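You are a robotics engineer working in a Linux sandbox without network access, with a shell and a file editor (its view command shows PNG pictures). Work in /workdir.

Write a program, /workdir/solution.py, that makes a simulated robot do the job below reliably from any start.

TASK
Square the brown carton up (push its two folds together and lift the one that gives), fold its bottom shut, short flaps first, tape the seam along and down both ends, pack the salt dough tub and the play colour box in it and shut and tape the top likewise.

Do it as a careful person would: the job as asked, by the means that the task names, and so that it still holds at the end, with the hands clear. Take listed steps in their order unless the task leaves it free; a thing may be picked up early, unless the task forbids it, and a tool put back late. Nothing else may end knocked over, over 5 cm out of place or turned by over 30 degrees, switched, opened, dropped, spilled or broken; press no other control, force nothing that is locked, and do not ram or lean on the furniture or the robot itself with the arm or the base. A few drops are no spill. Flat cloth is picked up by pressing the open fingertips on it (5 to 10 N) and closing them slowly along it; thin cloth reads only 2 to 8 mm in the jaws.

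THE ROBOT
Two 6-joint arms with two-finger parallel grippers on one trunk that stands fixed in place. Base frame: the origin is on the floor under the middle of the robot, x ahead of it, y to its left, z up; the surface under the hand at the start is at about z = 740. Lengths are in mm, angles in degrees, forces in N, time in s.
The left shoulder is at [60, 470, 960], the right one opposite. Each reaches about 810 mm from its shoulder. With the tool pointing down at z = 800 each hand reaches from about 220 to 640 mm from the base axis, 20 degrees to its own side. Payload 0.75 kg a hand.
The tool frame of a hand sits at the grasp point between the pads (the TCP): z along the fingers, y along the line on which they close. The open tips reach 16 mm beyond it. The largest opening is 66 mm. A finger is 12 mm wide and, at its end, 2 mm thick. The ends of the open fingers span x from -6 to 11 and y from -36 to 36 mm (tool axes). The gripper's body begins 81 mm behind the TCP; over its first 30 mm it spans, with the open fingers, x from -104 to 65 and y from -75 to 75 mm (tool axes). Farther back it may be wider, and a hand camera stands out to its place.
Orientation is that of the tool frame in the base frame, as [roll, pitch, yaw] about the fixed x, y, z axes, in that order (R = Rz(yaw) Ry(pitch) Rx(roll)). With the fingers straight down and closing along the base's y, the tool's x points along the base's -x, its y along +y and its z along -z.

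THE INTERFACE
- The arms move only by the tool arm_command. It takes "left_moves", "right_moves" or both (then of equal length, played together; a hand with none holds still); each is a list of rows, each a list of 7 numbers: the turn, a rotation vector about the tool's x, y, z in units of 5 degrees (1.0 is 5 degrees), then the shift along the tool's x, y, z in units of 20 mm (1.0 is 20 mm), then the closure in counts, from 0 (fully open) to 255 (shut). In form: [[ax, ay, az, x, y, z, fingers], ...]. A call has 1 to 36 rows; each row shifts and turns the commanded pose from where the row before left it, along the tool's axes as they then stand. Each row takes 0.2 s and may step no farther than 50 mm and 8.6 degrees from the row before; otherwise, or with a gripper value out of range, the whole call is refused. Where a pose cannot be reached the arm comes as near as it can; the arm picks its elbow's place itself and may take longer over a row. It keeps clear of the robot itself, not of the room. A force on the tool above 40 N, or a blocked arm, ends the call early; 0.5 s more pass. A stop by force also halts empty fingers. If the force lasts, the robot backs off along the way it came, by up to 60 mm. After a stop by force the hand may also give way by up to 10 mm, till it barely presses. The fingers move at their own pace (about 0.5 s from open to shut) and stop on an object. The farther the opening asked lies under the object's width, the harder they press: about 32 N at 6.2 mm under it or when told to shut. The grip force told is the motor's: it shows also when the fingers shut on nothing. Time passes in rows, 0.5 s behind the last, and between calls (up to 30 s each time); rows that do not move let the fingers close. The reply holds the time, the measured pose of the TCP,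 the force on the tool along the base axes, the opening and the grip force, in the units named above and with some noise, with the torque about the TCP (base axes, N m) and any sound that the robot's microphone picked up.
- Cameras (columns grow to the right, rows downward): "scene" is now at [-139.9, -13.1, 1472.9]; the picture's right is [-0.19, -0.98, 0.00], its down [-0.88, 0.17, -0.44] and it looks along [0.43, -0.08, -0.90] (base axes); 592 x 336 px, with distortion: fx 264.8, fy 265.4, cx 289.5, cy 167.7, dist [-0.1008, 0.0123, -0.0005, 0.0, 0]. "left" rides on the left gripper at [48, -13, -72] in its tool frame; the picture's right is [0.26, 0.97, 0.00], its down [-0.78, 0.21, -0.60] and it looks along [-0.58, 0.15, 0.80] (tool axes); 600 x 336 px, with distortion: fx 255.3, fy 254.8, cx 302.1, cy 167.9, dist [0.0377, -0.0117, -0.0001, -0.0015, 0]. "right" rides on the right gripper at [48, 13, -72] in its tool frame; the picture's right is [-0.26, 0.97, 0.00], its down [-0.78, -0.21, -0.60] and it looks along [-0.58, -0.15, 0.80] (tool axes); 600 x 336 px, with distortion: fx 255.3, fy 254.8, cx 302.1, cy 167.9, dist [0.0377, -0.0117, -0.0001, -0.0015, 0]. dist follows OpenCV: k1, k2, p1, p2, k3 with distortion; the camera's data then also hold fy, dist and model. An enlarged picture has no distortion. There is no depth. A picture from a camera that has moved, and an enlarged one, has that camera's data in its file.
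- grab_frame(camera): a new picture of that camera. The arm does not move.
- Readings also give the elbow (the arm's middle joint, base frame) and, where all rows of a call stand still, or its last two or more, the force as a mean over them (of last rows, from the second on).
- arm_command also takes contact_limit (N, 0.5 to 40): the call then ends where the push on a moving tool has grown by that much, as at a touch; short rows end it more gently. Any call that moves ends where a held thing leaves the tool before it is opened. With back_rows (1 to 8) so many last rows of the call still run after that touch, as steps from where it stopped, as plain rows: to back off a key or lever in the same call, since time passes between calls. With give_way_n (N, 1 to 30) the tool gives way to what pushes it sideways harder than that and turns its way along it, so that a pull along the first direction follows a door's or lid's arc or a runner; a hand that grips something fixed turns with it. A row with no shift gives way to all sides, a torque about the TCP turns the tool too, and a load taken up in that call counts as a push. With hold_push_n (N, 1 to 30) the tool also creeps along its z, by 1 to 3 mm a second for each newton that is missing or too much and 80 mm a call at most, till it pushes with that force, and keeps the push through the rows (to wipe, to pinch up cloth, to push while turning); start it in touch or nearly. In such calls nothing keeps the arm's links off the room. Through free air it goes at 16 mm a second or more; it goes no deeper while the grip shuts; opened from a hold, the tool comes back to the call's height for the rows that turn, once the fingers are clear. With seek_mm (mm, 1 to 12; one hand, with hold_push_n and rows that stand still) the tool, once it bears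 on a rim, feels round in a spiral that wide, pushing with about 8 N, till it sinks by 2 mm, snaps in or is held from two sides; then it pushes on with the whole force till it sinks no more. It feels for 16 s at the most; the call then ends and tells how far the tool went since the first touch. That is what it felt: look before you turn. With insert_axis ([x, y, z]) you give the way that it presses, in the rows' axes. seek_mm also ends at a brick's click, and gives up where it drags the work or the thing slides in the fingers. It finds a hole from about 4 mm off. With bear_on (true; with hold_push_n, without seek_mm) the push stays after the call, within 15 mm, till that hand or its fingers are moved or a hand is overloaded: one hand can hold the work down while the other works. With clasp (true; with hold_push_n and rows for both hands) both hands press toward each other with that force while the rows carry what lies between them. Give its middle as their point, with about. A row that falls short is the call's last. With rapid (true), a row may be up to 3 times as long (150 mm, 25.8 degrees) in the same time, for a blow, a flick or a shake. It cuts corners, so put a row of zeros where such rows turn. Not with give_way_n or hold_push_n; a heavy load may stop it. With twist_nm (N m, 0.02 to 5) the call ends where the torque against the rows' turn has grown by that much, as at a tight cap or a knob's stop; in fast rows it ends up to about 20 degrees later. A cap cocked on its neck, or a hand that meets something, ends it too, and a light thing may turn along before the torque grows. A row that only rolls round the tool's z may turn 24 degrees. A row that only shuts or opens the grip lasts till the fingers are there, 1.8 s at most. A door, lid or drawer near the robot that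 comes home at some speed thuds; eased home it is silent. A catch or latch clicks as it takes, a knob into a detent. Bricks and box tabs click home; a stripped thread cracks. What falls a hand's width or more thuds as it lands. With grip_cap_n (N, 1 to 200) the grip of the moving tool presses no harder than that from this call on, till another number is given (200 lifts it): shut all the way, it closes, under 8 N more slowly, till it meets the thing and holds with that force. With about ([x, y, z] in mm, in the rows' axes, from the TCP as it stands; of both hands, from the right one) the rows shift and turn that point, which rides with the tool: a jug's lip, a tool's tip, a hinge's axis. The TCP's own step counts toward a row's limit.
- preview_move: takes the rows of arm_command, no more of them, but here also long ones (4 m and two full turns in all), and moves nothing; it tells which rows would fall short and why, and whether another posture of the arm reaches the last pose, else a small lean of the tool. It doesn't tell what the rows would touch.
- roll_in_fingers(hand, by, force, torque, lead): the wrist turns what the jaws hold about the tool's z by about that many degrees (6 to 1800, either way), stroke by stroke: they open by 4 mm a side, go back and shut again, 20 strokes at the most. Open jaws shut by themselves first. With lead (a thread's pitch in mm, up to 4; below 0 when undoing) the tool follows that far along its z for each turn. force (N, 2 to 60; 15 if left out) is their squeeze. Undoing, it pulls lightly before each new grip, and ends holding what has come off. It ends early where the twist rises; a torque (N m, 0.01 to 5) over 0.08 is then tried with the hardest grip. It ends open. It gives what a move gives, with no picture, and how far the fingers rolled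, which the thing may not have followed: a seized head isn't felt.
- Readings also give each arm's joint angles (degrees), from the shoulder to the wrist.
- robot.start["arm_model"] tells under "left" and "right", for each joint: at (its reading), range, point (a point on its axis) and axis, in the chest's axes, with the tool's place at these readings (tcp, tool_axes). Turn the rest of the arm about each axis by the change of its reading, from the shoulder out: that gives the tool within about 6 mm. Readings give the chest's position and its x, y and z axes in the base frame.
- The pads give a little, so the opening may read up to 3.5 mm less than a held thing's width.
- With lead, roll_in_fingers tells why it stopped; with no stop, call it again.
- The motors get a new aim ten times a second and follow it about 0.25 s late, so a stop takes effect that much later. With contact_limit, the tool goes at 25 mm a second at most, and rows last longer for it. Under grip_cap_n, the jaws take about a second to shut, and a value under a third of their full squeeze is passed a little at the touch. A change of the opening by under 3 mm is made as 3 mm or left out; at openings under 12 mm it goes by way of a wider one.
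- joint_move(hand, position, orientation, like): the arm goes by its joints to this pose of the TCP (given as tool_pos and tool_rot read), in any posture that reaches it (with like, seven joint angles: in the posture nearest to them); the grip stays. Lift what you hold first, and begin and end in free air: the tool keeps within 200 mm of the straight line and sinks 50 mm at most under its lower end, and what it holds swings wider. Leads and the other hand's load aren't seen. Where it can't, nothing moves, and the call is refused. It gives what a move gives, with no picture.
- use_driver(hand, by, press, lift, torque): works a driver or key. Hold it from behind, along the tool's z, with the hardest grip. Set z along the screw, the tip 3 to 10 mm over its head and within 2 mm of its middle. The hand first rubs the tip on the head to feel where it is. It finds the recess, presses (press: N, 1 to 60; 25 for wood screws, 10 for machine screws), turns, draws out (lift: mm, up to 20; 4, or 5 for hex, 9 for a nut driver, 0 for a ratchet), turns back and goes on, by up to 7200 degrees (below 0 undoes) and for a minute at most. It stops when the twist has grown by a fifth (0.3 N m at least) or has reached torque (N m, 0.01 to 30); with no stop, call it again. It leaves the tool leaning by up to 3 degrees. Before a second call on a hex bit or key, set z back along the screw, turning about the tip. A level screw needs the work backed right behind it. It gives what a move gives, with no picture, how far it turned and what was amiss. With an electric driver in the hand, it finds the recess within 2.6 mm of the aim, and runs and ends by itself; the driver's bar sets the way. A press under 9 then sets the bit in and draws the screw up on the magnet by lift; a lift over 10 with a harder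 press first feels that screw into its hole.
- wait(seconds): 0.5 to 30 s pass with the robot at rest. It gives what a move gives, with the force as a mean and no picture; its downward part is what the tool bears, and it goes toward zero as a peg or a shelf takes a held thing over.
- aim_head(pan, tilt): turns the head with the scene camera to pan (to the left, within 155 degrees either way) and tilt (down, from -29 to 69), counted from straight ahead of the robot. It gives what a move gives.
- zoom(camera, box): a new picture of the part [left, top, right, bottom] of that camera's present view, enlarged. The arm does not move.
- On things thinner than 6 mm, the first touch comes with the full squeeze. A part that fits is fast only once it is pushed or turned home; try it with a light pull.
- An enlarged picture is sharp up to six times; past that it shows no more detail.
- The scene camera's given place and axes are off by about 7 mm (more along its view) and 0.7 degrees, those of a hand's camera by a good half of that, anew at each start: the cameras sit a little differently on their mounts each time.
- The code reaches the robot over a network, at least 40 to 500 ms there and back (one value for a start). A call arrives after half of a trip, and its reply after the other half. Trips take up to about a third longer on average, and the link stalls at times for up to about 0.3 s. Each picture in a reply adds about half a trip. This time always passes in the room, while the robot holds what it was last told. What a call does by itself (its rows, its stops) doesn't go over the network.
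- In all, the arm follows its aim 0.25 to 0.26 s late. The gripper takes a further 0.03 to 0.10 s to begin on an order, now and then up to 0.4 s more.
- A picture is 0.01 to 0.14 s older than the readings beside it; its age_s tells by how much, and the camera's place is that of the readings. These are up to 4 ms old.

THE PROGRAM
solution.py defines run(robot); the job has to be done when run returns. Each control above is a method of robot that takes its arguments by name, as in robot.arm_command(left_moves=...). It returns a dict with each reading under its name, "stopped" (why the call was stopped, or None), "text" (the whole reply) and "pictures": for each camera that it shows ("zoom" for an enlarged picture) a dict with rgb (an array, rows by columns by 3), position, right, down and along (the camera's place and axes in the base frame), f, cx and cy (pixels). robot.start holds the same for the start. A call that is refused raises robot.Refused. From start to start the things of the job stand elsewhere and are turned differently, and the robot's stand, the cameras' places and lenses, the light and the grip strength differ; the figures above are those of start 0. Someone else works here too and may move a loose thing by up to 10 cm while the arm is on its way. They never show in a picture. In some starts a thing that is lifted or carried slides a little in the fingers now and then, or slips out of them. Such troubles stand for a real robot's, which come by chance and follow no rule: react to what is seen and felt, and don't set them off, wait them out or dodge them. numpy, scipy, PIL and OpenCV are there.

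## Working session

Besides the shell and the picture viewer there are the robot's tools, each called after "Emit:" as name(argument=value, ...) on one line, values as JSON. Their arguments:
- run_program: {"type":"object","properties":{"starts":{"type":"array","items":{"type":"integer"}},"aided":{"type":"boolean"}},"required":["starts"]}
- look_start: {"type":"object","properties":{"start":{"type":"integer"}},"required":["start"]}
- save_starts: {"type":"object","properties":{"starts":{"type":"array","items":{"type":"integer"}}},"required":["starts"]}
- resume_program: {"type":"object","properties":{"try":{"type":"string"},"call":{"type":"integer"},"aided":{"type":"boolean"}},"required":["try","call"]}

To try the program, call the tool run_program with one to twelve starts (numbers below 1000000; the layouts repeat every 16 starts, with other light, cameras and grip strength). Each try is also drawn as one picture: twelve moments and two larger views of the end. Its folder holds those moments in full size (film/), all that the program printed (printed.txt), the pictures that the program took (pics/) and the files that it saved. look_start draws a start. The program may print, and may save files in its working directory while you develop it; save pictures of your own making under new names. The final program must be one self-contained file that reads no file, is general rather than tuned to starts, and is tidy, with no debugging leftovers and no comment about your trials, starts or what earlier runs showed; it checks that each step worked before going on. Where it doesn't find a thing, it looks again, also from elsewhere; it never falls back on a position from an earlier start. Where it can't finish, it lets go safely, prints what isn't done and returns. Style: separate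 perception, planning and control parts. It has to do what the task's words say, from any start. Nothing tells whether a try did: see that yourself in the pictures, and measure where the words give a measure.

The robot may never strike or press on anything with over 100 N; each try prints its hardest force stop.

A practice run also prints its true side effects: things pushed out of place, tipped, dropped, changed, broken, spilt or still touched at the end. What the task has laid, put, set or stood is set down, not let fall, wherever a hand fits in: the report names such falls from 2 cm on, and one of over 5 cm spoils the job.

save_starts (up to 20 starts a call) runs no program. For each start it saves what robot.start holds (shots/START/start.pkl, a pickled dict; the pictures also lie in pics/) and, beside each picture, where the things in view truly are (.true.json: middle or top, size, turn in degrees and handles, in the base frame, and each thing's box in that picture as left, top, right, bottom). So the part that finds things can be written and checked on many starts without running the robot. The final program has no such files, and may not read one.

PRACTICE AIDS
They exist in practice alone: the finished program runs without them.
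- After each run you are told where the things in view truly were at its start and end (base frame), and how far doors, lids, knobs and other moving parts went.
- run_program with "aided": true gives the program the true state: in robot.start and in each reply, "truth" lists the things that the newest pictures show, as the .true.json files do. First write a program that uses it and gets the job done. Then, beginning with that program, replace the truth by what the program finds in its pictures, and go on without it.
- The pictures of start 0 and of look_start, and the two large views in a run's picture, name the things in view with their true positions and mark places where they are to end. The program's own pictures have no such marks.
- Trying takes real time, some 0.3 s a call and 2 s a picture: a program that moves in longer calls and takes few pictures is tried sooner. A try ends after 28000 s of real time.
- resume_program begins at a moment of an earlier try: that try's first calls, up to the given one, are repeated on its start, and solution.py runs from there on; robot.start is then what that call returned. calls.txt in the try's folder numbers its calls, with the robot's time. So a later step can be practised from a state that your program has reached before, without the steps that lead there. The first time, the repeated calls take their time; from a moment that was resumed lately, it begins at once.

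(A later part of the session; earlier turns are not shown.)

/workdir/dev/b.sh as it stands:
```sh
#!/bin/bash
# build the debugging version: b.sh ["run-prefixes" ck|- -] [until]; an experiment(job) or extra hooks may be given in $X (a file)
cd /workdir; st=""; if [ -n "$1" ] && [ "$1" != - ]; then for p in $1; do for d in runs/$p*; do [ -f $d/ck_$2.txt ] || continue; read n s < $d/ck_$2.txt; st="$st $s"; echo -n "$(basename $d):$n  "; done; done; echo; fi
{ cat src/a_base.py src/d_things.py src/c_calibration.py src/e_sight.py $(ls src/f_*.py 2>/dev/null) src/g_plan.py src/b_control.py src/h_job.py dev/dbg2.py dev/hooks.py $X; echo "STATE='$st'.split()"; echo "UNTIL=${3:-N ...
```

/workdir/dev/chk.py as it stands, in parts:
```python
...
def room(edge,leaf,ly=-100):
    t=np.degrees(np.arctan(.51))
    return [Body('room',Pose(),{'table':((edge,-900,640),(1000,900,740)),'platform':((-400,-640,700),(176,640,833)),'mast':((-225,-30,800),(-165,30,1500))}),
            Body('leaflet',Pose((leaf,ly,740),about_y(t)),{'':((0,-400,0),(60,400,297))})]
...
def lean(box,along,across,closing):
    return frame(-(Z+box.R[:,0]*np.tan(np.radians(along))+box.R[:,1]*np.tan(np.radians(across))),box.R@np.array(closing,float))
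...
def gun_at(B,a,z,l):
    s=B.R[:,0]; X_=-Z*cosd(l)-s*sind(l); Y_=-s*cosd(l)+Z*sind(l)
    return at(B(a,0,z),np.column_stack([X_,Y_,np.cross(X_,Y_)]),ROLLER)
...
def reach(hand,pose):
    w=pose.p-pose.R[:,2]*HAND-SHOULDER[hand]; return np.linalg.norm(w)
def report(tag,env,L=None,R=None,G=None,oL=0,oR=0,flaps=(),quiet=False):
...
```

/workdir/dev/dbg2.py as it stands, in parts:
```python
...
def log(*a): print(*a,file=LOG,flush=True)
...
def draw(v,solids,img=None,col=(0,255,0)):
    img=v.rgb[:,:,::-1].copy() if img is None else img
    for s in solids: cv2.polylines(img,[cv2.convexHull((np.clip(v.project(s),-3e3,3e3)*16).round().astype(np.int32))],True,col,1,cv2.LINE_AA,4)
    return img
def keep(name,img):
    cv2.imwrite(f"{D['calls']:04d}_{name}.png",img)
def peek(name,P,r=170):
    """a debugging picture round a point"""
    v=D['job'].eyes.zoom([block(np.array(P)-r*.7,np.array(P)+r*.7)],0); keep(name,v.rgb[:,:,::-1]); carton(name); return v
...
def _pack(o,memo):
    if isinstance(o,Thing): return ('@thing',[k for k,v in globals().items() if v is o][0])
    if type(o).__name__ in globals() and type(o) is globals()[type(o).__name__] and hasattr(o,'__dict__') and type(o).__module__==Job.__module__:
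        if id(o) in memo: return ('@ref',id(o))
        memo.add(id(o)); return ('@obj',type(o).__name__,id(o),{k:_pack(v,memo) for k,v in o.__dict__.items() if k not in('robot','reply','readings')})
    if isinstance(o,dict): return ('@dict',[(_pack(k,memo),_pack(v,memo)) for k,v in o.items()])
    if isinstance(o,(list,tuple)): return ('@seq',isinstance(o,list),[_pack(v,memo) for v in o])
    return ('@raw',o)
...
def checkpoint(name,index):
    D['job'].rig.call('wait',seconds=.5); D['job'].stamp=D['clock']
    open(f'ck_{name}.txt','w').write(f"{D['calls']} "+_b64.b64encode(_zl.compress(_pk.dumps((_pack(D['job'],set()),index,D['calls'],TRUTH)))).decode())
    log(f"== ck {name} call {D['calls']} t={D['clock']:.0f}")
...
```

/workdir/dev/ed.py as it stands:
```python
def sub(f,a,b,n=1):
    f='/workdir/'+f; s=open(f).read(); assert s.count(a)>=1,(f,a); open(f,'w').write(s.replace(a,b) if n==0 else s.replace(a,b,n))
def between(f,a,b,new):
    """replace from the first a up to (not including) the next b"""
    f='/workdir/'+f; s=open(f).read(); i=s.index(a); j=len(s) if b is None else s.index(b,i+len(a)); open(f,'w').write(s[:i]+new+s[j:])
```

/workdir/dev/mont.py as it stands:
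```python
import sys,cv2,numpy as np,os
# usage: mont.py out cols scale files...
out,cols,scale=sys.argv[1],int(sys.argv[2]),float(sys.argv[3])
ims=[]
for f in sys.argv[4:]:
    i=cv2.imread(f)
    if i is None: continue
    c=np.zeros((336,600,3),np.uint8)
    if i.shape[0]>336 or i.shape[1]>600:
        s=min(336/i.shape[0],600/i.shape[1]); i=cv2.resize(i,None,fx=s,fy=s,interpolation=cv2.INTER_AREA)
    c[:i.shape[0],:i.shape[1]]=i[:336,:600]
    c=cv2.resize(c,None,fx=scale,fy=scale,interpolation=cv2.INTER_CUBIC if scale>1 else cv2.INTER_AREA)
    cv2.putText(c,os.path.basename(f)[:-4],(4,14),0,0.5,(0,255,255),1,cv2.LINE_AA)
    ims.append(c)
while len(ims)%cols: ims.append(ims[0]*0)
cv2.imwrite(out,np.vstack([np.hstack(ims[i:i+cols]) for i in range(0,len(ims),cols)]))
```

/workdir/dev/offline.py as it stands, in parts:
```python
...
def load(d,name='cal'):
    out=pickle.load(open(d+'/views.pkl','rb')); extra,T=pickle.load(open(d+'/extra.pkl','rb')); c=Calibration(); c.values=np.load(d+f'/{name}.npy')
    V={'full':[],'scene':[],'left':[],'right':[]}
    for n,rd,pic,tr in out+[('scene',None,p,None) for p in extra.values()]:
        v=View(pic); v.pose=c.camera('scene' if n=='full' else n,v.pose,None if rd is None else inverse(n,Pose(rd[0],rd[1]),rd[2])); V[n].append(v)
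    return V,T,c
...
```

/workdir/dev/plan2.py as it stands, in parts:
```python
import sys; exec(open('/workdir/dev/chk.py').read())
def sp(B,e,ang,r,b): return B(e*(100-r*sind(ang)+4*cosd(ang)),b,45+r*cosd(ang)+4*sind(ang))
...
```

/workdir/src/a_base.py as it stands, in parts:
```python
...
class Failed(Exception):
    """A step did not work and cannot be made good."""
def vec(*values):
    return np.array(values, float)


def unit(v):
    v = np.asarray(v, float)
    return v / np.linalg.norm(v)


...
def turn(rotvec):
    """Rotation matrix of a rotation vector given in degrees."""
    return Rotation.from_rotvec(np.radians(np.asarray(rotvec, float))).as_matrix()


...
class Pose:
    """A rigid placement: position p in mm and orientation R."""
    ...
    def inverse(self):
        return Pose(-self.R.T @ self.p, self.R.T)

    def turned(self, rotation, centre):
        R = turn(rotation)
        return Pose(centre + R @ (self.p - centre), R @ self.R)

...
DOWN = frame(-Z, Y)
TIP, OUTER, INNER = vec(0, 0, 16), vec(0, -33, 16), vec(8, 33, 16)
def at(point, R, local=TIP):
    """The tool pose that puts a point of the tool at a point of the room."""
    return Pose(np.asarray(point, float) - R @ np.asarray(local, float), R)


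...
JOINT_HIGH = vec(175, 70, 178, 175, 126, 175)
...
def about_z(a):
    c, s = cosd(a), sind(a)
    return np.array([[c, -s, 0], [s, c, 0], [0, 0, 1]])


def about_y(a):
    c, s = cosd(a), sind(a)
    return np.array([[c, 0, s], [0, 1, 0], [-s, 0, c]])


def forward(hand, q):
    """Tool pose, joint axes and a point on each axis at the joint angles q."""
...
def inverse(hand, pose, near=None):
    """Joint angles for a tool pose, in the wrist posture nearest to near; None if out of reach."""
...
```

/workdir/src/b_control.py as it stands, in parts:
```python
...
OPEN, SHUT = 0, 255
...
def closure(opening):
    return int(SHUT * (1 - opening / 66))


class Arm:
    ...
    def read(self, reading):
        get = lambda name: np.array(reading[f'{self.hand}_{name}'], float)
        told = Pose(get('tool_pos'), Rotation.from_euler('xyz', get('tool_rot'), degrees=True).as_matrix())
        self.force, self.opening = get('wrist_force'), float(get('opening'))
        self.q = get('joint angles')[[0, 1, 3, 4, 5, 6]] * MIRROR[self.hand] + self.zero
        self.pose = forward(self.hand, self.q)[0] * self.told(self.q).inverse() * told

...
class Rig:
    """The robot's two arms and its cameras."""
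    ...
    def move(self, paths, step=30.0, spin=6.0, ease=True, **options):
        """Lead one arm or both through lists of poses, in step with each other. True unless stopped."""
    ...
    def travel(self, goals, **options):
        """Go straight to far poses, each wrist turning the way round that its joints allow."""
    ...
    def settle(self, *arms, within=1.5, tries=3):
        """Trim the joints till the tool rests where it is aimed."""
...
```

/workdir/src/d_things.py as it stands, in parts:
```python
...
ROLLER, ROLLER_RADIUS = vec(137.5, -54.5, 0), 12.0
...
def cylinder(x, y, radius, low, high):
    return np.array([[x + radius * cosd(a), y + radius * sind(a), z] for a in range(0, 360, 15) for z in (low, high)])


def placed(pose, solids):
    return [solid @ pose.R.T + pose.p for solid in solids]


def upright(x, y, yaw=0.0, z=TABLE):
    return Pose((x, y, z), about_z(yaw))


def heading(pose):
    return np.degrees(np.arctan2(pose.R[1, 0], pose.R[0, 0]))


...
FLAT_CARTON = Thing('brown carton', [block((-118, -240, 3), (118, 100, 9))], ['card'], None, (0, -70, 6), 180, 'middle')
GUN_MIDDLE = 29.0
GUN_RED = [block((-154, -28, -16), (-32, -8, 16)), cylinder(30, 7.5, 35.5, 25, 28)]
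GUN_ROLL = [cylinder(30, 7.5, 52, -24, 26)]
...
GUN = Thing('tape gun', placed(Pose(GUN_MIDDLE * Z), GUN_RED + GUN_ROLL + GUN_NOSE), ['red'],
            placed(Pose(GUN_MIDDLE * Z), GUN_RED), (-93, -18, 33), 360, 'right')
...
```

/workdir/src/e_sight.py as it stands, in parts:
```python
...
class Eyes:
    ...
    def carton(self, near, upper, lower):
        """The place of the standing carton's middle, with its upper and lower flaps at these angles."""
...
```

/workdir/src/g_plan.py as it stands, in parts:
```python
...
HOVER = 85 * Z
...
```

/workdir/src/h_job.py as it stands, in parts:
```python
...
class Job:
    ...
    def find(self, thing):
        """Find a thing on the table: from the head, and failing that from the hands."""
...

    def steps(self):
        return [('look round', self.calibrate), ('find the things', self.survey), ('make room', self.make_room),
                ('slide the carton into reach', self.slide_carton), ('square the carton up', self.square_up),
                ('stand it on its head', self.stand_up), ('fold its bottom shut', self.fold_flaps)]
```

```bash
cd /workdir; for r in 054 060 062 070; do echo "#### $r"; awk '/^def run\(robot\)/{f=1} /^_run=run/{f=0} f' runs/${r}_start12/solution.py; done; grep -n "def true_gun" -A22 dev/dbg.py; grep -n "def gun_pose" -A10 dev/dbg.py; cat dev/chk.py
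```

```text
#### 054
def run(robot):
    rig=Rig(robot); L,R=rig.left,rig.right; L.push=vec(0,0,-14); known(rig)
    look(rig,'s0'); B=true_box(); c=B.p+40*Z; G=true_gun(); G0=TRUTH['red tape gun']['yaw']; tau=np.degrees(np.arctan2(B.R[1,0],B.R[0,0])); log(B.p,tau)
    Rg=G.R@about_z(168)@DOWN; p=G(-50,-18,0)
    rig.move({R:R.aim+vec(0,-120,60)})
    T=at(p+170*Z,Rg); rig.move({R:Pose(T.p,about_z(70)@DOWN)}); rig.move({R:T},spin=8); log(R.q)
    rig.grip(R,70)
    rig.move({R:at(p,Rg)}); rig.settle(R); show(rig,R,'at')
    rig.grip(R,SHUT); rig.grip(R,SHUT); show(rig,R,'gripped')
    piv=G(153,-18,-29)
    R.push=vec(0,0,2.5)
    rig.move({R:[at(piv+G.R@turn([0,a,0])@vec(-203,0,29),Rg) for a in (20,40,55)]},step=20)
    R.push=vec(0,0,4.5)
    rig.move({R:R.aim+70*Z}); look(rig,'up',G(50,0,150),110); gunlog(R)
    T=R.aim(TIP); goal=vec(400,-300,1050)
    total=tau-258-G0; log(R.q,total)
    rig.move({R:[at(T+(goal-T)*s,about_z(total*s)@Rg) for s in np.linspace(0,1,12)[1:]]},spin=8); log(R.q)
    look(rig,'yaw',goal-100*Z,110); G=gunlog(R); H=G.inverse()*R.pose
    rig.move({R:gun_pose(B(-170,0,40),0,tau)*H},spin=5); log(R.q)
    look(rig,'v',B(-130,0,60),100); G=gunlog(R); H=G.inverse()*R.pose
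    rig.move({R:gun_pose(B(-135,0,-5),0,tau)*H},spin=5); rig.settle(R); log(R.q)
    look(rig,'w',B(-130,0,60),100); G=gunlog(R); log(B.inverse()(G(ROLLER)))

def run(robot):
    import traceback
    try: _run(robot)
    except Exception as e:
        tb=traceback.extract_tb(e.__traceback__)
        log('CRASH',repr(e)[:300],[(f.name,f.lineno) for f in tb if f.filename.endswith('solution.py')][1:])
#### 060
def run(robot):
    rig=Rig(robot); L,R=rig.left,rig.right; L.push=vec(0,0,-14); R.push=vec(0,0,4.5); known(rig)
    look(rig,'s0'); B=Pose((344.5,-92.5,859),about_z(138)); tau=138; a_=B.R[:,0]
    G=true_gun(R); H=[G.inverse()*R.pose]
    def go(a,z,lean,F=0,n=(0,0),name=None,step=6,b=0,wait=0,at_=(-70,0,60)):
        R.push=vec(0,0,4.5)+B.R@vec(n[0],0,n[1])*F
        rig.move({R:gun_pose(B(a,b,z),lean,tau)*H[0]},step=step,spin=4)
        if wait: rig.call('wait',seconds=wait)
        if name:
            look(rig,name,B(at_),80); G=true_gun(R); log(name,'roller',B.inverse()(G(ROLLER)),'lean',round(np.degrees(np.arcsin(-G.R[:,0]@a_))),'F',B.R.T@R.force,R.q)
    L.push=vec(0,0,0); rig.move({L:L.aim+70*Z}); L.closure=OPEN; look(rig,'l0',B(0,0,60),80)
    B=true_box(); log(B.p,B.R[:,0]); a_=B.R[:,0]; RL=frame(-Z*cosd(30)-a_*sind(30),-B.R[:,1])
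    rig.move({L:at(B(45,0,110),RL)}); rig.settle(L)
    for z,F in ((88,1),(75,7),(62,13),(54,20)):
        L.push=vec(0,0,-F); rig.move({L:at(B(45,0,z),RL)},step=6)
    show(rig,L,'hold'); look(rig,'l1',B(0,0,60),80); log(true_box().p)

def run(robot):
    import traceback
    try: _run(robot)
    except Exception as e:
        tb=traceback.extract_tb(e.__traceback__)
        log('CRASH',repr(e)[:300],[(f.name,f.lineno) for f in tb if f.filename.endswith('solution.py')][1:])
#### 062
def run(robot):
    rig=Rig(robot); L,R=rig.left,rig.right; L.push=vec(0,0,-20); R.push=vec(0,0,4.5); known(rig)
    look(rig,'s0'); B=Pose((341.3,-94.5,859),about_z(140)); tau=140; a_=B.R[:,0]
    G=true_gun(R); H=[G.inverse()*R.pose]
    def go(a,z,lean,F=0,n=(0,0),name=None,step=6,b=0,wait=0,at_=(-70,0,60)):
        R.push=vec(0,0,4.5)+B.R@vec(n[0],0,n[1])*F
        rig.move({R:gun_pose(B(a,b,z),lean,tau)*H[0]},step=step,spin=4)
        if wait: rig.call('wait',seconds=wait)
        if name:
            look(rig,name,B(at_),80); G=true_gun(R); log(name,'roller',B.inverse()(G(ROLLER)),'lean',round(np.degrees(np.arcsin(-G.R[:,0]@a_))),'F',B.R.T@R.force,R.q)
    def st(*a,**k):
        go(*a,b=5,**k); log(a[:4],B.inverse()(R.pose(H[0].inverse()(ROLLER))),B.R.T@R.force)
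    st(-130,-5,-35)
    st(-115.5,-5,-35,12,(1,0))
    for z in (10,25,40): st(-115.5,z,-35,12,(1,0))
    st(-115,52,-25,12,(1,0))
    st(-112,60,-10,12,(.7,-.7)); st(-103,64,5,14,(0,-1))
    for a in (-85,-65,-45,-25): st(a,64,10,14,(0,-1))
    look(rig,'c',B(-70,0,60),80)
    L.push=vec(0,0,0); rig.move({L:L.aim+60*Z+a_*30}); rig.move({L:L.aim+vec(0,150,0)}); 
    for a in (-5,15,35): st(a,64,25,14,(0,-1))
    look(rig,'d',B(0,0,60),80)
    for a in (55,75,95): st(a,64,25,14,(0,-1))
    look(rig,'e',B(0,0,60),80)
    for a in (125,155): st(a,70,25,0,(0,-1))
    look(rig,'f',B(50,0,60),80)
    for l in (10,-5,-20,-35): st(155,70,l,0,(0,-1))
    look(rig,'g',B(50,0,60),80)
    st(160,120,-35); look(rig,'h',B(50,0,60),80)

def run(robot):
    import traceback
    try: _run(robot)
    except Exception as e:
        tb=traceback.extract_tb(e.__traceback__)
        log('CRASH',repr(e)[:300],[(f.name,f.lineno) for f in tb if f.filename.endswith('solution.py')][1:])
#### 070
def run(robot):
    rig=Rig(robot); L,R=rig.left,rig.right; R.push=vec(0,0,-3); L.push=vec(0,0,-22); known(rig)
    look(rig,'s0'); B=Pose((342,-91,859),about_z(139.5)); tau=139.5; a_=B.R[:,0]
    G=true_gun(R); H=[G.inverse()*R.pose]
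    def st(a,z,lean,fa=0,fz=0,b=0,step=6):
        R.push=vec(0,0,4.5)+B.R@vec(fa,0,fz)
        rig.move({R:gun_pose(B(a,b,z),lean,tau)*H[0]},step=step,spin=4)
        log(vec(a,z,lean,fa,fz),B.inverse()(R.pose(H[0].inverse()(ROLLER))),B.R.T@R.force,R.opening)
        return 'snap' in rig.reply['text']
    def gl(n='t',p=(100,0,50),w=55): 
        look(rig,n,B(p),w); G=true_gun(R); Lg=G.inverse()*R.pose; log('     roller',B.inverse()(G(ROLLER)),'toolz',Lg.R[:,2]*100,'lean',round(np.degrees(np.arcsin(-G.R[:,0]@a_))),'box',B.inverse()(true_box().p))
    st(92,66,58,2,-2); gl(); st(108,68,58,2,0); gl();  st(110,58,58,0,0); gl('g'); st(108,58,60,-4,0); gl(); st(104,58,60,-7,0); gl('h')
    for z in (50,40,25,10): st(102,z,60,-7,-3); gl(f'z{z}')
    st(115,10,60); st(135,10,55); st(165,10,50); gl('d'); st(165,90,30)
    rig.move({R:R.aim+vec(50,-150,50)},step=15); look(rig,'e',B(100,0,50),55)

def run(robot):
    import traceback
    try: _run(robot)
    except Exception as e:
        tb=traceback.extract_tb(e.__traceback__)
        log('CRASH',repr(e)[:300],[(f.name,f.lineno) for f in tb if f.filename.endswith('solution.py')][1:])
40:def true_gun(arm=None):
41-    g=TRUTH['red tape gun']; c=np.array(g['centre']); h=np.array(g['handles'][0])
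42-    if arm is None: return Pose(c,about_z(g['yaw']))
43-    best=None
44-    for s in (1,-1):
45-        y=arm.pose.R[:,1]*s; x=unit(c-h); x=unit(x-y*(x@y)); R0=np.column_stack([x,y,np.cross(x,y)])
46-        def res(w):
47-            R=turn(w)@R0
48-            return np.r_[R@vec(-93,-18,0)-(h-c),np.degrees(np.arccos(np.clip(R[2,2],-1,1)))-g['tilt'],(R[:,1]-y)*3]
49-        r=least_squares(res,np.zeros(3)+.01)
50-        if best is None or r.cost<best[0]: best=(r.cost,turn(r.x)@R0)
51-    return Pose(c,best[1])
52-def gunlog(arm,tag=''):
53-    G=true_gun(arm); L=arm.pose.inverse()*G; g=TRUTH['red tape gun']
54-    log('   G',tag,g['centre'],g['yaw'],g['tilt'],'X',G.R[:,0]*100,'Z',G.R[:,2]*100,'tcp in gun',L.inverse().p,'toolz',L.R[2]*100,'roller',G(141.5,-50.5,0))
55-    return G
56-_init=Rig.__init__
57-def _init2(self,robot):
58-    _init(self,robot)
59-    for t in robot.start.get('truth') or []: TRUTH[t['name']]=t
60-Rig.__init__=_init2
61-
62-ZERO={12:dict(left=vec(.25,-.25,.1,-1.45,-.15,-1.5),right=vec(-1.72,-.4,.5,4.45,.3,2.3))}
74:def gun_pose(p,lean,tau):
75-    """gun with roller centre at p, travel azimuth tau, handle leaning forward by lean"""
76-    s=vec(cosd(tau),sind(tau),0); X_=-Z*cosd(lean)-s*sind(lean); Y_=-s*cosd(lean)+Z*sind(lean)
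77-    return at(p,np.column_stack([X_,Y_,np.cross(X_,Y_)]),ROLLER)
"""offline reach / clearance model"""
import numpy as np
exec(open('/workdir/src/a_base.py').read())
np.set_printoptions(precision=0,suppress=True,linewidth=200)
def boxpts(lo,hi,n=3):
    g=np.stack(np.meshgrid(*[np.linspace(l,h,max(2,int((h-l)/18)+2)) for l,h in zip(lo,hi)]),-1).reshape(-1,3)
    return g[(np.isclose(g,lo)|np.isclose(g,hi)).any(1)]
def parts(hand,opening):
    s=-1 if hand=='left' else 1; o=opening/2
    P={'rail':((-25,-75,-100),(25,75,-69)),'d405':((-104,-21,-120),(-40,21,-81)),'cam':((35,13*s-12,-88),(65,13*s+12,-62)),'body':((-32,-35,-215),(32,35,-100))}
    for k,(d0,d1) in enumerate(((0,15),(15,30),(30,45),(45,65),(65,85))):
        w=6+21*min(d1,65)/65-2; t=2+23*min(d1,45)/45-3
        P[f'f{k}+']=((-w,o,16-d1),(w,o+t,16-d0)); P[f'f{k}-']=((-w,-o-t,16-d1),(w,-o,16-d0))
    return P
class Body:
    def __init__(s,name,pose,parts): s.name,s.pose,s.parts=name,pose,parts
    def pts(s,skip=()):
        out=[(k,boxpts(*v)@s.pose.R.T+s.pose.p) for k,v in s.parts.items() if not k.startswith(tuple(skip))]
        return out
    def dist(s,P):
        L=(P-s.pose.p)@s.pose.R; best=(1e9,'')
        for k,(lo,hi) in s.parts.items():
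            d=np.maximum(np.array(lo)-L,L-np.array(hi)); v=(np.linalg.norm(np.maximum(d,0),axis=1)+np.minimum(d.max(1),0)).min()
            if v<best[0]: best=(v,k)
        return best
def gap(A,B,skip=()):
    best=(1e9,'')
    for k,P in A.pts(skip):
        v,j=B.dist(P)
        if v<best[0]: best=(v,f'{A.name}.{k}/{B.name}.{j}')
    return best
def hand_bodies(hand,pose,opening=0):
    q=inverse(hand,pose); out=[Body(hand[0],pose,parts(hand,opening))]
    if q is not None:
        pts=forward(hand,q)[2]; e,w=pts[2],pts[3]
        out.append(Body(hand[0],Pose(e,frame(w-e,np.cross(w-e,Z)+1e-6)),{'fore':((-28,-30,0),(28,30,300))}))
    return out
GUN={'handle':((-155,-29,-16),(-30,-7,16)),'roll':((-10,-35,-29),(80,55,25)),'roll2':((-19,-15,-29),(89,35,25)),'roll3':((12,-44,-29),(58,64,25)),'nose':((80,-60,-29),(128,-28,25))}
def room(edge,leaf,ly=-100):
    t=np.degrees(np.arctan(.51))
    return [Body('room',Pose(),{'table':((edge,-900,640),(1000,900,740)),'platform':((-400,-640,700),(176,640,833)),'mast':((-225,-30,800),(-165,30,1500))}),
            Body('leaflet',Pose((leaf,ly,740),about_y(t)),{'':((0,-400,0),(60,400,297))})]
def flap_body(B,which,ang):
    """which: s1 (a-), s2 (a+), lp (b+), lm (b-)"""
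    yaw={'s2':0,'lp':90,'s1':180,'lm':270}[which]; d,h,w=(100,45,66.5) if which[0]=='s' else (70,49,100)
    return Body(which,B*Pose((0,0,0),about_z(yaw))*Pose((d,0,h),about_y(-ang)),{'':((0,-w,0),(3.5,w,70))})
def lean(box,along,across,closing):
    return frame(-(Z+box.R[:,0]*np.tan(np.radians(along))+box.R[:,1]*np.tan(np.radians(across))),box.R@np.array(closing,float))
ROLLER=vec(141.5,-50.5,0)
def gun_at(B,a,z,l):
    s=B.R[:,0]; X_=-Z*cosd(l)-s*sind(l); Y_=-s*cosd(l)+Z*sind(l)
    return at(B(a,0,z),np.column_stack([X_,Y_,np.cross(X_,Y_)]),ROLLER)
def in_hand(beta): return at((-50,-18,0),about_y(beta-90)@about_z(180)@DOWN)
def reach(hand,pose):
    w=pose.p-pose.R[:,2]*HAND-SHOULDER[hand]; return np.linalg.norm(w)
def report(tag,env,L=None,R=None,G=None,oL=0,oR=0,flaps=(),quiet=False):
    s=f'{tag:14s}'; worst=[]; bodies={}
    for h,p,o in (('left',L,oL),('right',R,oR)):
        if p is None: continue
        q=inverse(h,p); s+=f' {h[0]} {reach(h,p):4.0f} '+(str(q[[0,3,4,5]]) if q is not None else 'XXX')+('!' if joint_margin(h,p)<5 else '')
        bodies[h]=hand_bodies(h,p,o)
        for b in bodies[h]:
            worst+=[gap(b,e,skip=('f0',)) for e in env]+[gap(b,f,skip=('f0','f1')) for f in flaps]
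    if len(bodies)==2: worst+=[gap(a,b) for a in bodies['left'] for b in bodies['right']]
    if G is not None:
        g=Body('gun',G,GUN); worst+=[gap(g,e) for e in env]+[gap(g,b) for b in bodies.get('left',[])]
    worst=sorted(worst)[:3]
    if not quiet: print(s,' '.join(f'{n}={v:.0f}' for v,n in worst if v<25))
```

```bash
cd /workdir; cat runs/070_start12/log.txt | cut -c1-200 | tail -50; cat runs/062_start12/log.txt | cut -c1-200 | tail -40; python3 - <<'E'
import json,glob
for s in range(16):
    for f in glob.glob(f'shots/{s}/pics/*scene.true.json'):
        t=json.load(open(f))
        L=t if isinstance(t,list) else t.get('things',t)
        for o in L:
            if o['name']=='red tape gun': print(s,o['centre'],o['yaw'])
E
```

```text
   T s0 ([293.0, -147.0, 859.0], -41.0, 90) bbf=90 bw=91 fbf=90 ftf=1 lbf=90 ltf=-0 lw=89 rbf=90 rw=89
[92. 66. 58.  2. -2.] [88.6  2.6 62.1] [-11.1   8.   -2.2] 22.1
   T t ([293.0, -147.0, 859.0], -41.0, 90) bbf=90 bw=91 fbf=90 ftf=2 lbf=90 ltf=-0 lw=89 rbf=90 rw=89
     roller [89.8  2.7 61.1] toolz [ 65.1  -3.4 -75.9] lean 57 box [0.3 2.7 0. ]
[108.  68.  58.   2.   0.] [107.3   3.2  60.1] [-12.9   8.3  -6.5] 21.8
   T t ([293.0, -147.0, 859.0], -41.0, 90) bbf=90 bw=91 fbf=90 ftf=2 lbf=90 ltf=-0 lw=89 rbf=90 rw=89
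     roller [115.    4.5  51.7] toolz [ 65.    0.8 -76. ] lean 54 box [0.3 2.7 0. ]
[110.  58.  58.   0.   0.] [109.2   3.7  48.7] [1.9 0.3 0.7] 21.6
   T g ([293.0, -147.0, 859.0], -41.0, 90) bbf=90 bw=91 fbf=90 ftf=2 lbf=90 ltf=-0 lw=89 rbf=90 rw=89
     roller [115.4   4.6  40.5] toolz [ 65.1   0.7 -75.9] lean 54 box [0.3 2.7 0. ]
[108.  58.  60.  -4.   0.] [105.3   3.5  47.5] [-9.1  8.7 -5.5] 21.8
   T t ([293.0, -147.0, 859.0], -41.0, 90) bbf=90 bw=91 fbf=90 ftf=2 lbf=90 ltf=-0 lw=89 rbf=90 rw=89
     roller [116.3   4.5  34.4] toolz [ 65.1   3.5 -75.8] lean 53 box [0.3 2.7 0. ]
   ! arm_command heard: rip
[104.  58.  60.  -7.   0.] [93.5  2.3 45.3] [16.3 -9.1 -5. ] 23.5
   T h ([293.0, -147.0, 859.0], -41.0, 90) bbf=90 bw=91 fbf=90 ftf=2 lbf=91 ltf=-0 lw=89 rbf=90 rw=89
     roller [116.5   1.2  20.8] toolz [ 65.    9.3 -75.4] lean 48 box [0.3 2.7 0. ]
[102.  50.  60.  -7.  -3.] [93.6  2.2 37. ] [12.8 -5.1 -2.2] 23.5
   T z50 ([294.0, -147.0, 859.0], -41.0, 90) bbf=90 bw=91 fbf=90 ftf=2 lbf=91 ltf=-0 lw=89 rbf=90 rw=89
     roller [116.9   0.5  12.5] toolz [ 65.2   9.2 -75.2] lean 48 box [-0.5  2.   0. ]
   ! arm_command heard: rip
[102.  40.  60.  -7.  -3.] [93.6  3.2 26. ] [ 6.  -0.5  0.4] 23.5
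   T z40 ([294.0, -147.0, 859.0], -41.0, 90) bbf=90 bw=91 fbf=90 ftf=2 lbf=91 ltf=-0 lw=89 rbf=90 rw=89
     roller [116.5   1.2   1.8] toolz [ 65.2   9.  -75.3] lean 48 box [-0.5  2.   0. ]
[102.  25.  60.  -7.  -3.] [93.7  3.1 10.6] [ 6.2 -0.9 -0.5] 23.5
   T z25 ([294.0, -147.0, 859.0], -41.0, 90) bbf=90 bw=91 fbf=90 ftf=2 lbf=91 ltf=-0 lw=89 rbf=90 rw=89
     roller [116.9   0.5 -13.5] toolz [ 65.6   9.5 -74.9] lean 48 box [-0.5  2.   0. ]
[102.  10.  60.  -7.  -3.] [94.   2.7 -3.5] [ 5.  -0.5  0.5] 23.5
   T z10 ([294.0, -147.0, 859.0], -41.0, 90) bbf=90 bw=91 fbf=90 ftf=2 lbf=91 ltf=-0 lw=89 rbf=90 rw=89
     roller [116.5   1.2 -27.2] toolz [ 65.    8.9 -75.5] lean 48 box [-0.5  2.   0. ]
[115.  10.  60.   0.   0.] [110.1   2.1   2.8] [-12.    8.3  -4.5] 23.3
[135.  10.  55.   0.   0.] [129.1   1.2   1.9] [ 2.1 -0.7 -9.4] 23.3
[165.  10.  50.   0.   0.] [159.    0.7   4.1] [-11.9   7.3  -4.8] 23.3
   T d ([294.0, -147.0, 859.0], -41.0, 90) bbf=90 bw=91 fbf=90 ftf=2 lbf=91 ltf=-0 lw=89 rbf=90 rw=89
     roller [183.7  -0.8 -16.4] toolz [ 65.7   9.5 -74.8] lean 39 box [-0.5  2.   0. ]
   ! arm_command heard: snap
[165.  90.  30.   0.   0.] [159.2   0.2  83.1] [ 3.5 -2.  -7.8] 22.1
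   T e ([294.0, -147.0, 859.0], -41.0, 90) bbf=90 btf=-0 bw=91 fbf=90 ftf=2 lbf=91 ltf=-0 lw=89 rbf=90 rw=89
(-130, -5, -35) [-137.1   -0.7    3.9] [ 7.9  8.  -4.3]
(-115.5, -5, -35, 12) [-107.2   -1.1    0.2] [-14.   -8.6  -5.1]
(-115.5, 10, -35, 12) [-105.1   -0.5   13.4] [ -3.9   0.3 -10. ]
(-115.5, 25, -35, 12) [-103.7    0.1   29.5] [ -4.5  -0.5 -10.7]
(-115.5, 40, -35, 12) [-103.7    1.    44.7] [ -5.8   0.1 -11.3]
(-115, 52, -25, 12) [-96.3  -2.5  63.7] [-10.   -9.3  -1.2]
   ! arm_command heard: rip
(-112, 60, -10, 12) [-100.7    4.6   59.6] [-7.6 -9.1 -0.3]
(-103, 64, 5, 14) [-109.6   13.6   50.6] [ -4.  -10.7  -0.4]
(-85, 64, 10, 14) [-101.3   10.9   57.1] [-4.8 -9.7  1.2]
(-65, 64, 10, 14) [-89.9  12.6  56.8] [-5.9 -7.6  0.9]
(-45, 64, 10, 14) [-72.3  11.6  59.8] [-5.4 -2.   1.2]
   ! arm_command heard: rip
(-25, 64, 10, 14) [-34.2   5.5  62.3] [-3.3  6.5 -1.1]
   T c ([294.0, -149.0, 859.0], -40.0, 90) bbf=90 btf=-2 bw=91 fbf=90 ftf=3 lbf=90 ltf=-0 lw=89 rbf=90 rw=89
   ! arm_command heard: rip
(-5, 64, 25, 14) [-14.4   5.4  62. ] [-4.3  5.8 -3.1]
   ! arm_command heard: rip
(15, 64, 25, 14) [ 4.3  6.2 61.9] [-5.3  6.1 -1.8]
   ! arm_command heard: rip
(35, 64, 25, 14) [24.5  5.1 62. ] [-6.4  7.  -2.2]
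   T d ([294.0, -147.0, 859.0], -41.0, 90) bbf=90 btf=-2 bw=91 fbf=90 ftf=1 lbf=90 ltf=-0 lw=89 rbf=90 rw=89
   ! arm_command heard: rip
(55, 64, 25, 14) [43.7  4.3 62.2] [-7.   5.4 -1.8]
   ! arm_command heard: rip
(75, 64, 25, 14) [63.1  4.3 62.3] [-5.8  5.3 -0.2]
   ! arm_command heard: rip
(95, 64, 25, 14) [83.4  4.1 62.3] [-6.8  5.6 -2.4]
   T e ([294.0, -147.0, 859.0], -41.0, 90) bbf=90 btf=-2 bw=91 fbf=90 ftf=1 lbf=90 ltf=-0 lw=89 rbf=90 rw=89
(125, 70, 25, 0) [123.2   0.5  75.9] [-8.3  7.8 -7.1]
(155, 70, 25, 0) [152.6   1.7  75.6] [-10.3   6.9  -8.8]
   T f ([294.0, -147.0, 859.0], -41.0, 90) bbf=90 btf=-2 bw=91 fbf=90 ftf=1 lbf=90 ltf=-0 lw=89 rbf=90 rw=89
(155, 70, 10, 0) [152.5   1.3  74.9] [ 7.9 -8.4  0. ]
(155, 70, -5, 0) [150.9   0.   74.8] [  6.8 -10.4  -0.4]
(155, 70, -20, 0) [149.1   0.1  74.7] [  2.6 -10.2  -0.7]
(155, 70, -35, 0) [149.5   0.3  75.7] [ 1.3 -0.8  1.2]
   T g ([294.0, -147.0, 859.0], -41.0, 90) bbf=90 btf=-2 bw=91 fbf=90 ftf=1 lbf=90 ltf=-0 lw=89 rbf=90 rw=89
   ! arm_command heard: snap
(160, 120, -35) [155.1   1.9 124. ] [ -1.3  -1.2 -10.2]
   T h ([294.0, -147.0, 859.0], -41.0, 90) bbf=90 btf=-2 bw=91 fbf=90 ftf=1 lbf=90 ltf=-0 lw=89 rbf=90 rw=89
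0 [436.0, -430.0, 769.0] 5.0
5 [487.0, -513.0, 769.0] -3.0
7 [527.0, -363.0, 769.0] 17.0
8 [517.0, -432.0, 769.0] -4.0
11 [442.0, -571.0, 769.0] 10.0
12 [442.0, -371.0, 769.0] 10.0
14 [469.0, -436.0, 769.0] -1.0
15 [473.0, -427.0, 769.0] 20.0
```

```bash
cd /workdir; ls runs/054_start12 runs/070_start12 runs/062_start12 runs/057_start12 | head -100; cat runs/054_start12/log.txt | cut -c1-200; python3 - <<'E'
import json,glob
for s in range(16):
    out=None
    for f in glob.glob(f'shots/{s}/pics/*.true.json'):
        t=json.load(open(f))
        L=t if isinstance(t,list) else t.get('things',t)
        for o in L:
            if o['name']=='red tape gun': out=(s,o['centre'],o['yaw'])
    print(out)
E
```

```text
runs/054_start12:
calls.txt
film
film.png
log.txt
pics
printed.txt
s0.json
s0.png
solution.py
up.json
up.png
v.json
v.png
w.json
w.png
yaw.json
yaw.png

runs/057_start12:
calls.txt
film
film.png
h0.json
h0.png
h1.json
h1.png
h2.json
h2.png
log.txt
pics
printed.txt
s0.json
s0.png
solution.py

runs/062_start12:
c.json
c.png
calls.txt
d.json
d.png
e.json
e.png
f.json
f.png
film
film.png
g.json
g.png
h.json
h.png
log.txt
pics
printed.txt
s0.json
s0.png
solution.py

runs/070_start12:
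calls.txt
d.json
d.png
e.json
e.png
film
film.png
g.json
g.png
h.json
h.png
log.txt
pics
printed.txt
s0.json
s0.png
solution.py
t.json
t.png
z10.json
z10.png
z25.json
z25.png
z40.json
z40.png
z50.json
z50.png
   T s0 ([297.0, -145.0, 859.0], -42.0, 90) bbf=90 btf=-3 bw=90 fbf=89 ftf=6 lbf=90 ltf=-0 lw=90 rbf=90
[345.  -91.7 859. ] 138.00000000000003
[  11.5    0.1  110.5    0.4   69.  -165.8]
 344.8 at r [ 397.1 -397.8  768.7] err [ 1.2 -0.4 -0.3] [-0.2 -0.2  0.1] F [ 2.1 -0.3  3.3] op 48.0
 346.6 gripped r [ 395.4 -397.   768.1] err [-0.5  0.4 -0.9] [-0.2  0.2  0.3] F [-2.8 -1.1  4.1] op 21.6
   T up ([297.0, -146.0, 859.0], -42.0, 90) bbf=90 btf=-3 bw=90 fbf=89 ftf=6 lbf=90 ltf=-0 lw=90 rbf=90 rw=90
   G  [539.0, -365.0, 966.0] -2.0 41 X [ 75.5  -3.2 -65.5] Z [65.5  5.2 75.4] tcp in gun [-54.4 -17.5   8. ] toolz [ 65.2   5.4 -75.6] roller [ 646.4 -419.9  876.4]
[  11.6   19.    74.    -0.3   87.2 -166.7] -129.99999999999997
[ 26.5   4.   84.1  -0.3  92.3 -21.2]
   T yaw ([297.0, -146.0, 859.0], -42.0, 90) bbf=90 btf=-3 bw=90 fbf=89 ftf=7 lbf=90 ltf=-0 lw=90 rbf=90 rw=90
   G  [393.0, -339.0, 1023.0] -132.0 42 X [-50.  -55.  -66.9] Z [-44.9 -49.6  74.3] tcp in gun [-52.2 -19.9  10.4] toolz [ 67.4   0.5 -73.8] roller [ 284.9 -382.9  928.3]
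[ 21.2  -1.4  97.6  28.2  43.2 -40.2]
   T v ([297.0, -146.0, 859.0], -42.0, 90) bbf=90 btf=-3 bw=90 fbf=89 ftf=7 lbf=90 ltf=-0 lw=90 rbf=90 rw=90
   G  [507.0, -241.0, 1042.0] -135.0 89 X [  -1.5   -1.  -100. ] Z [-67.  -74.2   1.7] tcp in gun [-51.  -19.6  10.7] toolz [ 66.5   0.9 -74.7] roller [ 467.4 -208.6  900.7]
[ 26.6  -2.5 108.5  30.6  31.4 -41.4]
   T w ([297.0, -146.0, 859.0], -42.0, 90) bbf=90 btf=-3 bw=90 fbf=89 ftf=7 lbf=90 ltf=-0 lw=90 rbf=90 rw=90
   G  [482.0, -215.0, 995.0] 37.0 90 X [  -0.3    0.3 -100. ] Z [-62.3 -78.2  -0.1] tcp in gun [-51.2 -20.   10. ] toolz [ 66.6   5.5 -74.4] roller [ 442.1 -183.1  853.7]
[-133.3    2.9   -5.3]
(0, [436.0, -430.0, 769.0], 5.0)
None
None
None
None
(5, [487.0, -513.0, 769.0], -3.0)
None
(7, [527.0, -363.0, 769.0], 17.0)
(8, [517.0, -432.0, 769.0], -4.0)
None
None
(11, [442.0, -571.0, 769.0], 10.0)
(12, [442.0, -371.0, 769.0], 10.0)
None
(14, [469.0, -436.0, 769.0], -1.0)
(15, [473.0, -427.0, 769.0], 20.0)
```

```bash
cd /workdir; python3 dev/mont.py view/m.png 3 0.8 $(ls runs/054_start12/*.png | grep -v try | head -6) $(ls runs/070_start12/*.png | grep -E "_(g|z25|e)\.png" | head -3)
```

```text
(no output)
```

View /workdir/view/m.png

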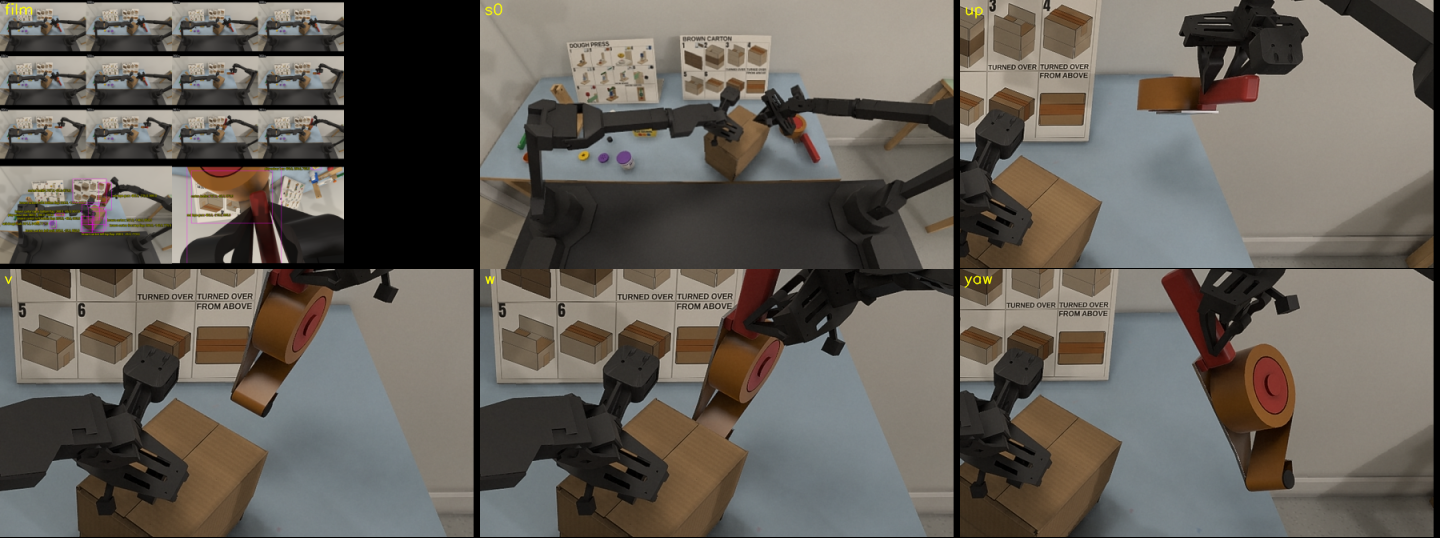

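```bash
cd /workdir; cat > /tmp/g1.py <<'E'
exec(open('/workdir/dev/chk.py').read())
import json,glob
def up(x,y,yaw,z): return Pose((x,y,z),about_z(yaw))
def inh(beta,flip): return at((-50,-18,0),about_y(-beta)@about_z(flip)@DOWN)
guns=[(436,-430,5),(487,-513,-3),(527,-363,17),(517,-432,-4),(442,-571,10),(442,-371,10),(469,-436,-1),(473,-427,20)]
for flip,beta in ((180,45),(0,38)):
    print('== flip',flip,'beta',beta)
    H=inh(beta,flip)
    for g in guns:
        G=up(*g,769); print(g,inverse('right',G*H),reach('right',G*H).round())
    for W in ((350,-125,859),(330,-125,859),(368,-125,859),(350,-125,791),(330,-125,791),(368,-125,791)):
        B=up(W[0],W[1],135,W[2]); env=room(230,W[0]+172); print(W)
        for a,z,l in ((-115,-5,-35),(-115,0,-18),(-115,52,-25),(-103,64,5),(0,64,25),(92,66,58),(110,58,60),(102,10,60),(165,10,50),(165,90,30)):
            G=gun_at(B,a,z,l); report(f'{a},{z},{l}',env,R=G*H,G=G,oR=21)
E
python3 /tmp/g1.py 2>&1 | awk 'NR<=9 || (NR>=10 && NR<=20) || (NR>=43 && NR<=53) || (NR>=76 && NR<=95) || (NR>=118 && NR<=128)'
```

```text
== flip 180 beta 45
(436, -430, 5) [  1.  20. 157. 176.  42.   0.] 180.0
(487, -513, -3) [-13.  22. 146. 168.  34.   4.] 233.0
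(527, -363, 17) [  6.  25. 136. 163.  27.   8.] 283.0
(517, -432, -4) [   8.   24.  141. -163.   30.   -6.] 259.0
(442, -571, 10) [-40.  23. 144. 118.  37.  17.] 244.0
(442, -371, 10) [  14.   21.  154. -176.   39.   -1.] 195.0
(469, -436, -1) [   5.   21.  151. -172.   37.   -2.] 211.0
(473, -427, 20) [-11.  22. 145. 141.  35.  11.] 236.0
(350, -125, 859)
-115,-5,-35    r  450 [ -0.  60.  66. -56.] 
-115,0,-18     r  424 [  9.  48.  52. -51.] 
-115,52,-25    r  461 [  5.  50.  64. -45.] 
-103,64,5      r  433 [ 32.   8.  46. -18.] 
0,64,25        r  442 [ 73. -44.  59.  31.] 
92,66,58       r  532 [ 99. -68.  90.  34.] 
110,58,60      r  546 [100. -69.  93.  33.] 
102,10,60      r  528 [100. -69.  89.  41.] 
165,10,50      r  558 [101. -63.  90.  39.] 
165,90,30      r  548 [ 95. -50.  84.  36.] 
(350, -125, 791)
-115,-5,-35    r  431 [ -0.  65.  61. -67.] gun.roll3/leaflet.=-5
-115,0,-18     r  394 [  9.  57.  45. -64.] gun.roll3/leaflet.=21
-115,52,-25    r  429 [  5.  55.  57. -56.] 
-103,64,5      r  388 [ 32.  10.  33. -21.] 
0,64,25        r  401 [ 73. -51.  50.  43.] 
92,66,58       r  514 [ 99. -68.  86.  44.] 
110,58,60      r  530 [100. -68.  89.  43.] 
102,10,60      r  518 [100. -69.  86.  50.] 
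165,10,50      r  543 [101. -63.  86.  48.] gun.nose/room.platform=2
165,90,30      r  514 [ 95. -52.  76.  46.] 
== flip 0 beta 38
(436, -430, 5) [   2.   15.  153.  176.   27. -179.] 197.0
(487, -513, -3) [ -12.   19.  143.  164.   20. -172.] 250.0
(527, -363, 17) [   7.   23.  132.  154.   14. -163.] 300.0
(517, -432, -4) [   7.   21.  137. -157.   17.  166.] 276.0
(442, -571, 10) [ -36.   20.  141.  108.   28. -150.] 255.0
(442, -371, 10) [  14.   16.  150. -175.   25.  178.] 212.0
(469, -436, -1) [   5.   18.  147. -171.   23.  176.] 228.0
(473, -427, 20) [  -8.   19.  142.  132.   23. -158.] 251.0
(350, -125, 859)
-115,-5,-35    r  426 [ -1.  69.  61. 116.] 
-115,0,-18     r  400 [  8.  59.  47. 119.] 
-115,52,-25    r  436 [  4.  58.  58. 127.] 
-103,64,5      r  407 [ 31.  13.  36. 157.] 
0,64,25        r  415 [  73.  -51.   50. -143.] 
92,66,58       r  506 [  99.  -72.   83. -140.] 
110,58,60      r  520 [ 101.  -73.   86. -141.] 
102,10,60      r  502 [ 100.  -74.   83. -134.] 
165,10,50      r  533 [ 102.  -68.   83. -135.] 
165,90,30      r  523 [  95.  -56.   76. -138.] 
(350, -125, 791)
-115,-5,-35    r  408 [ -1.  75.  57. 104.] gun.roll3/leaflet.=-5
-115,0,-18     r  371 [  8.  71.  41. 102.] gun.roll3/leaflet.=21
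-115,52,-25    r  404 [  4.  65.  52. 114.] 
-103,64,5      r  362 [ 31.  20.  23. 149.] 
0,64,25        r  375 [  73.  -61.   43. -128.] 
92,66,58       r  488 [  99.  -74.   80. -130.] 
110,58,60      r  505 [ 101.  -74.   83. -132.] 
102,10,60      r  493 [ 100.  -75.   80. -125.] 
165,10,50      r  519 [ 102.  -69.   79. -126.] gun.nose/room.platform=2
165,90,30      r  489 [  95.  -59.   69. -127.] 
```

```bash
cd /workdir; cat > /tmp/e.py <<'E'
exec(open('/workdir/dev/ed.py').read())
sub('src/d_things.py',"GUN_MIDDLE = 29.0\n","GUN_MIDDLE, GUN_WEIGHT = 29.0, 4.5\nGUN_HANDLE, GUN_TOE = vec(-50, -18, 0), vec(150, -18, -29)\n")
open('/workdir/src/g_plan.py','a').write('''

GUN_HANG = 47


def gun_grip(place, zero):
    """The right hand's pose on the lying gun's handle, as square to it as the wrist's range allows."""
    poses = [at(place(GUN_HANDLE + GUN_MIDDLE * Z), place.R @ about_z(180 + off) @ DOWN)
             for off in sorted(range(-16, 17), key=abs)]
    for pose in poses:
        joints = [inverse('right', pose + lift) for lift in (0 * Z, HOVER)]
        if all(q is not None and abs(q[5] - zero[5]) < JOINT_HIGH[5] - 3 and abs(q[5]) < 178 for q in joints):
            return pose
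    raise Failed('the tape gun lies out of reach')


def gun_hold(hang):
    """The tool's pose in the gun's frame when the gun hangs down from the fingers by this angle."""
    return at(GUN_HANDLE, about_y(-hang) @ about_z(180) @ DOWN)


def gun_raised(grip, angle):
    """The hand's pose when it has raised the gun's handle by angle, the gun's toe staying on the table."""
    lying = grip * gun_hold(0).inverse()
    return at(lying.turned(lying.R @ Y * angle, lying(GUN_TOE))(GUN_HANDLE), grip.R)


def gun_turning(start, end):
    """Poses between two with the fingers down, the wrist turning the way round that its range allows."""
    first, last = (inverse('right', pose) for pose in (start, end))
    return [at(start(TIP) + (end(TIP) - start(TIP)) * share, forward('right', first + (last - first) * share)[0].R)
            for share in np.linspace(0, 1, 7)[1:]]


def taping_gun(carton, along, height, lean):
    """The gun's pose with its roller over the seam, its handle leaning ahead by lean."""
    return at(carton(along, 0, height), carton.R @ about_y(lean) @ np.column_stack([-Z, -X, Y]), ROLLER)
''')
sub('src/h_job.py',"    def steps(self):",'''    # ---- taping

    def take_gun(self):
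        """Grip the gun's handle, let the gun swing down about it on its toe, and bring it upright."""
        rig, arm = self.rig, self.right
        arm.closure = closure(50)
        grip = self.gun_grip = gun_grip(self.find(GUN), arm.zero)
        rig.travel({arm: grip + HOVER})
        rig.move({arm: grip + 30 * Z})
        rig.move({arm: grip}, step=8)
        rig.settle(arm)
        rig.grip(arm, SHUT)
        rig.grip(arm, SHUT, grip_cap_n=12)
        arm.push = 0.6 * GUN_WEIGHT * Z
        rig.move({arm: [gun_raised(grip, angle) for angle in np.linspace(0, GUN_HANG, 6)[1:]]}, step=15)
        rig.settle(arm)
        rig.grip(arm, SHUT, grip_cap_n=200)
        self.hold = gun_hold(GUN_HANG)
        arm.push = GUN_WEIGHT * Z
        rig.move({arm: [arm.aim + 20 * Z, at((400, -440, 1040), arm.aim.R)]}, step=15)
        rig.move({arm: gun_turning(arm.aim, at((400, -400, 1040), about_z(heading(self.carton) - 90) @ DOWN))}, spin=8)
        rig.move({arm: taping_gun(self.carton, -250, 0, 0) * self.hold}, step=15, spin=4)

    def steps(self):''')
E
python3 /tmp/e.py
cat >> dev/hooks.py <<'E'
def true_gun(arm):
    g=TRUTH['red tape gun']; c=np.array(g['centre']); h=np.array(g['handles'][0])
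    best=None
    for s in (1,-1):
        y=arm.pose.R[:,1]*s; x=unit(c-h); x=unit(x-y*(x@y)); R0=np.column_stack([x,y,np.cross(x,y)])
        def res(w):
            R=turn(w)@R0
            return np.r_[R@vec(-93,-18,0)-(h-c),np.degrees(np.arccos(np.clip(R[2,2],-1,1)))-g['tilt'],(R[:,1]-y)*3]
        r=least_squares(res,np.zeros(3)+.01)
        if best is None or r.cost<best[0]: best=(r.cost,turn(r.x)@R0)
    return Pose(c,best[1])
def holdstr(H):
    z=H.R[:,2]; return f"tip{H(TIP).round()} beta {np.degrees(np.arctan2(z[0],-z[2])):.0f} play {np.degrees(np.arcsin(H.R[0,1])):.0f} twist {np.degrees(np.arcsin(H.R[2,1])):.0f}"
def gunlog(tag=''):
    arm=D['job'].right; G=true_gun(arm); log('   G',tag,holdstr(G.inverse()*arm.pose),'op',arm.opening,'q',arm.q.round()); return G
def dump(name,v):
    _pk.dump(_pack((v,D['job'].eyes.tints,D['job'].right.pose,dict(TRUTH),None),set()),open(f"{D['calls']:04d}_{name}.pkl",'wb'))
E
cat > /tmp/x.py <<'E'
def experiment(job):
    rig,R=job.rig,job.right
    mv=Rig.move
    def m2(self,paths,**k):
        r=mv(self,paths,**k)
        if R in paths and R.opening<30:
            v=peek('g',R.pose(TIP)-60*Z,170); gunlog(); dump('g',v)
        return r
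    Rig.move=m2
    job.take_gun()
    Rig.move=mv
    checkpoint('g',7)
    for a,z,l in ((-250,0,-20),(-200,30,0),(-250,60,25)):
        rig.move({R:taping_gun(job.carton,a,z,l)*job.hold},step=15,spin=4)
        v=peek('h',R.pose(TIP)-60*Z,170); G=gunlog(); dump('h',v); keep('h',draw(v,placed(R.pose*job.hold.inverse(),GUN_RED+GUN_ROLL+[cylinder(*ROLLER[:2],12,-24,24)])))
E
X=/tmp/x.py dev/b.sh 092 7
```

```text
092_start0:247  
```

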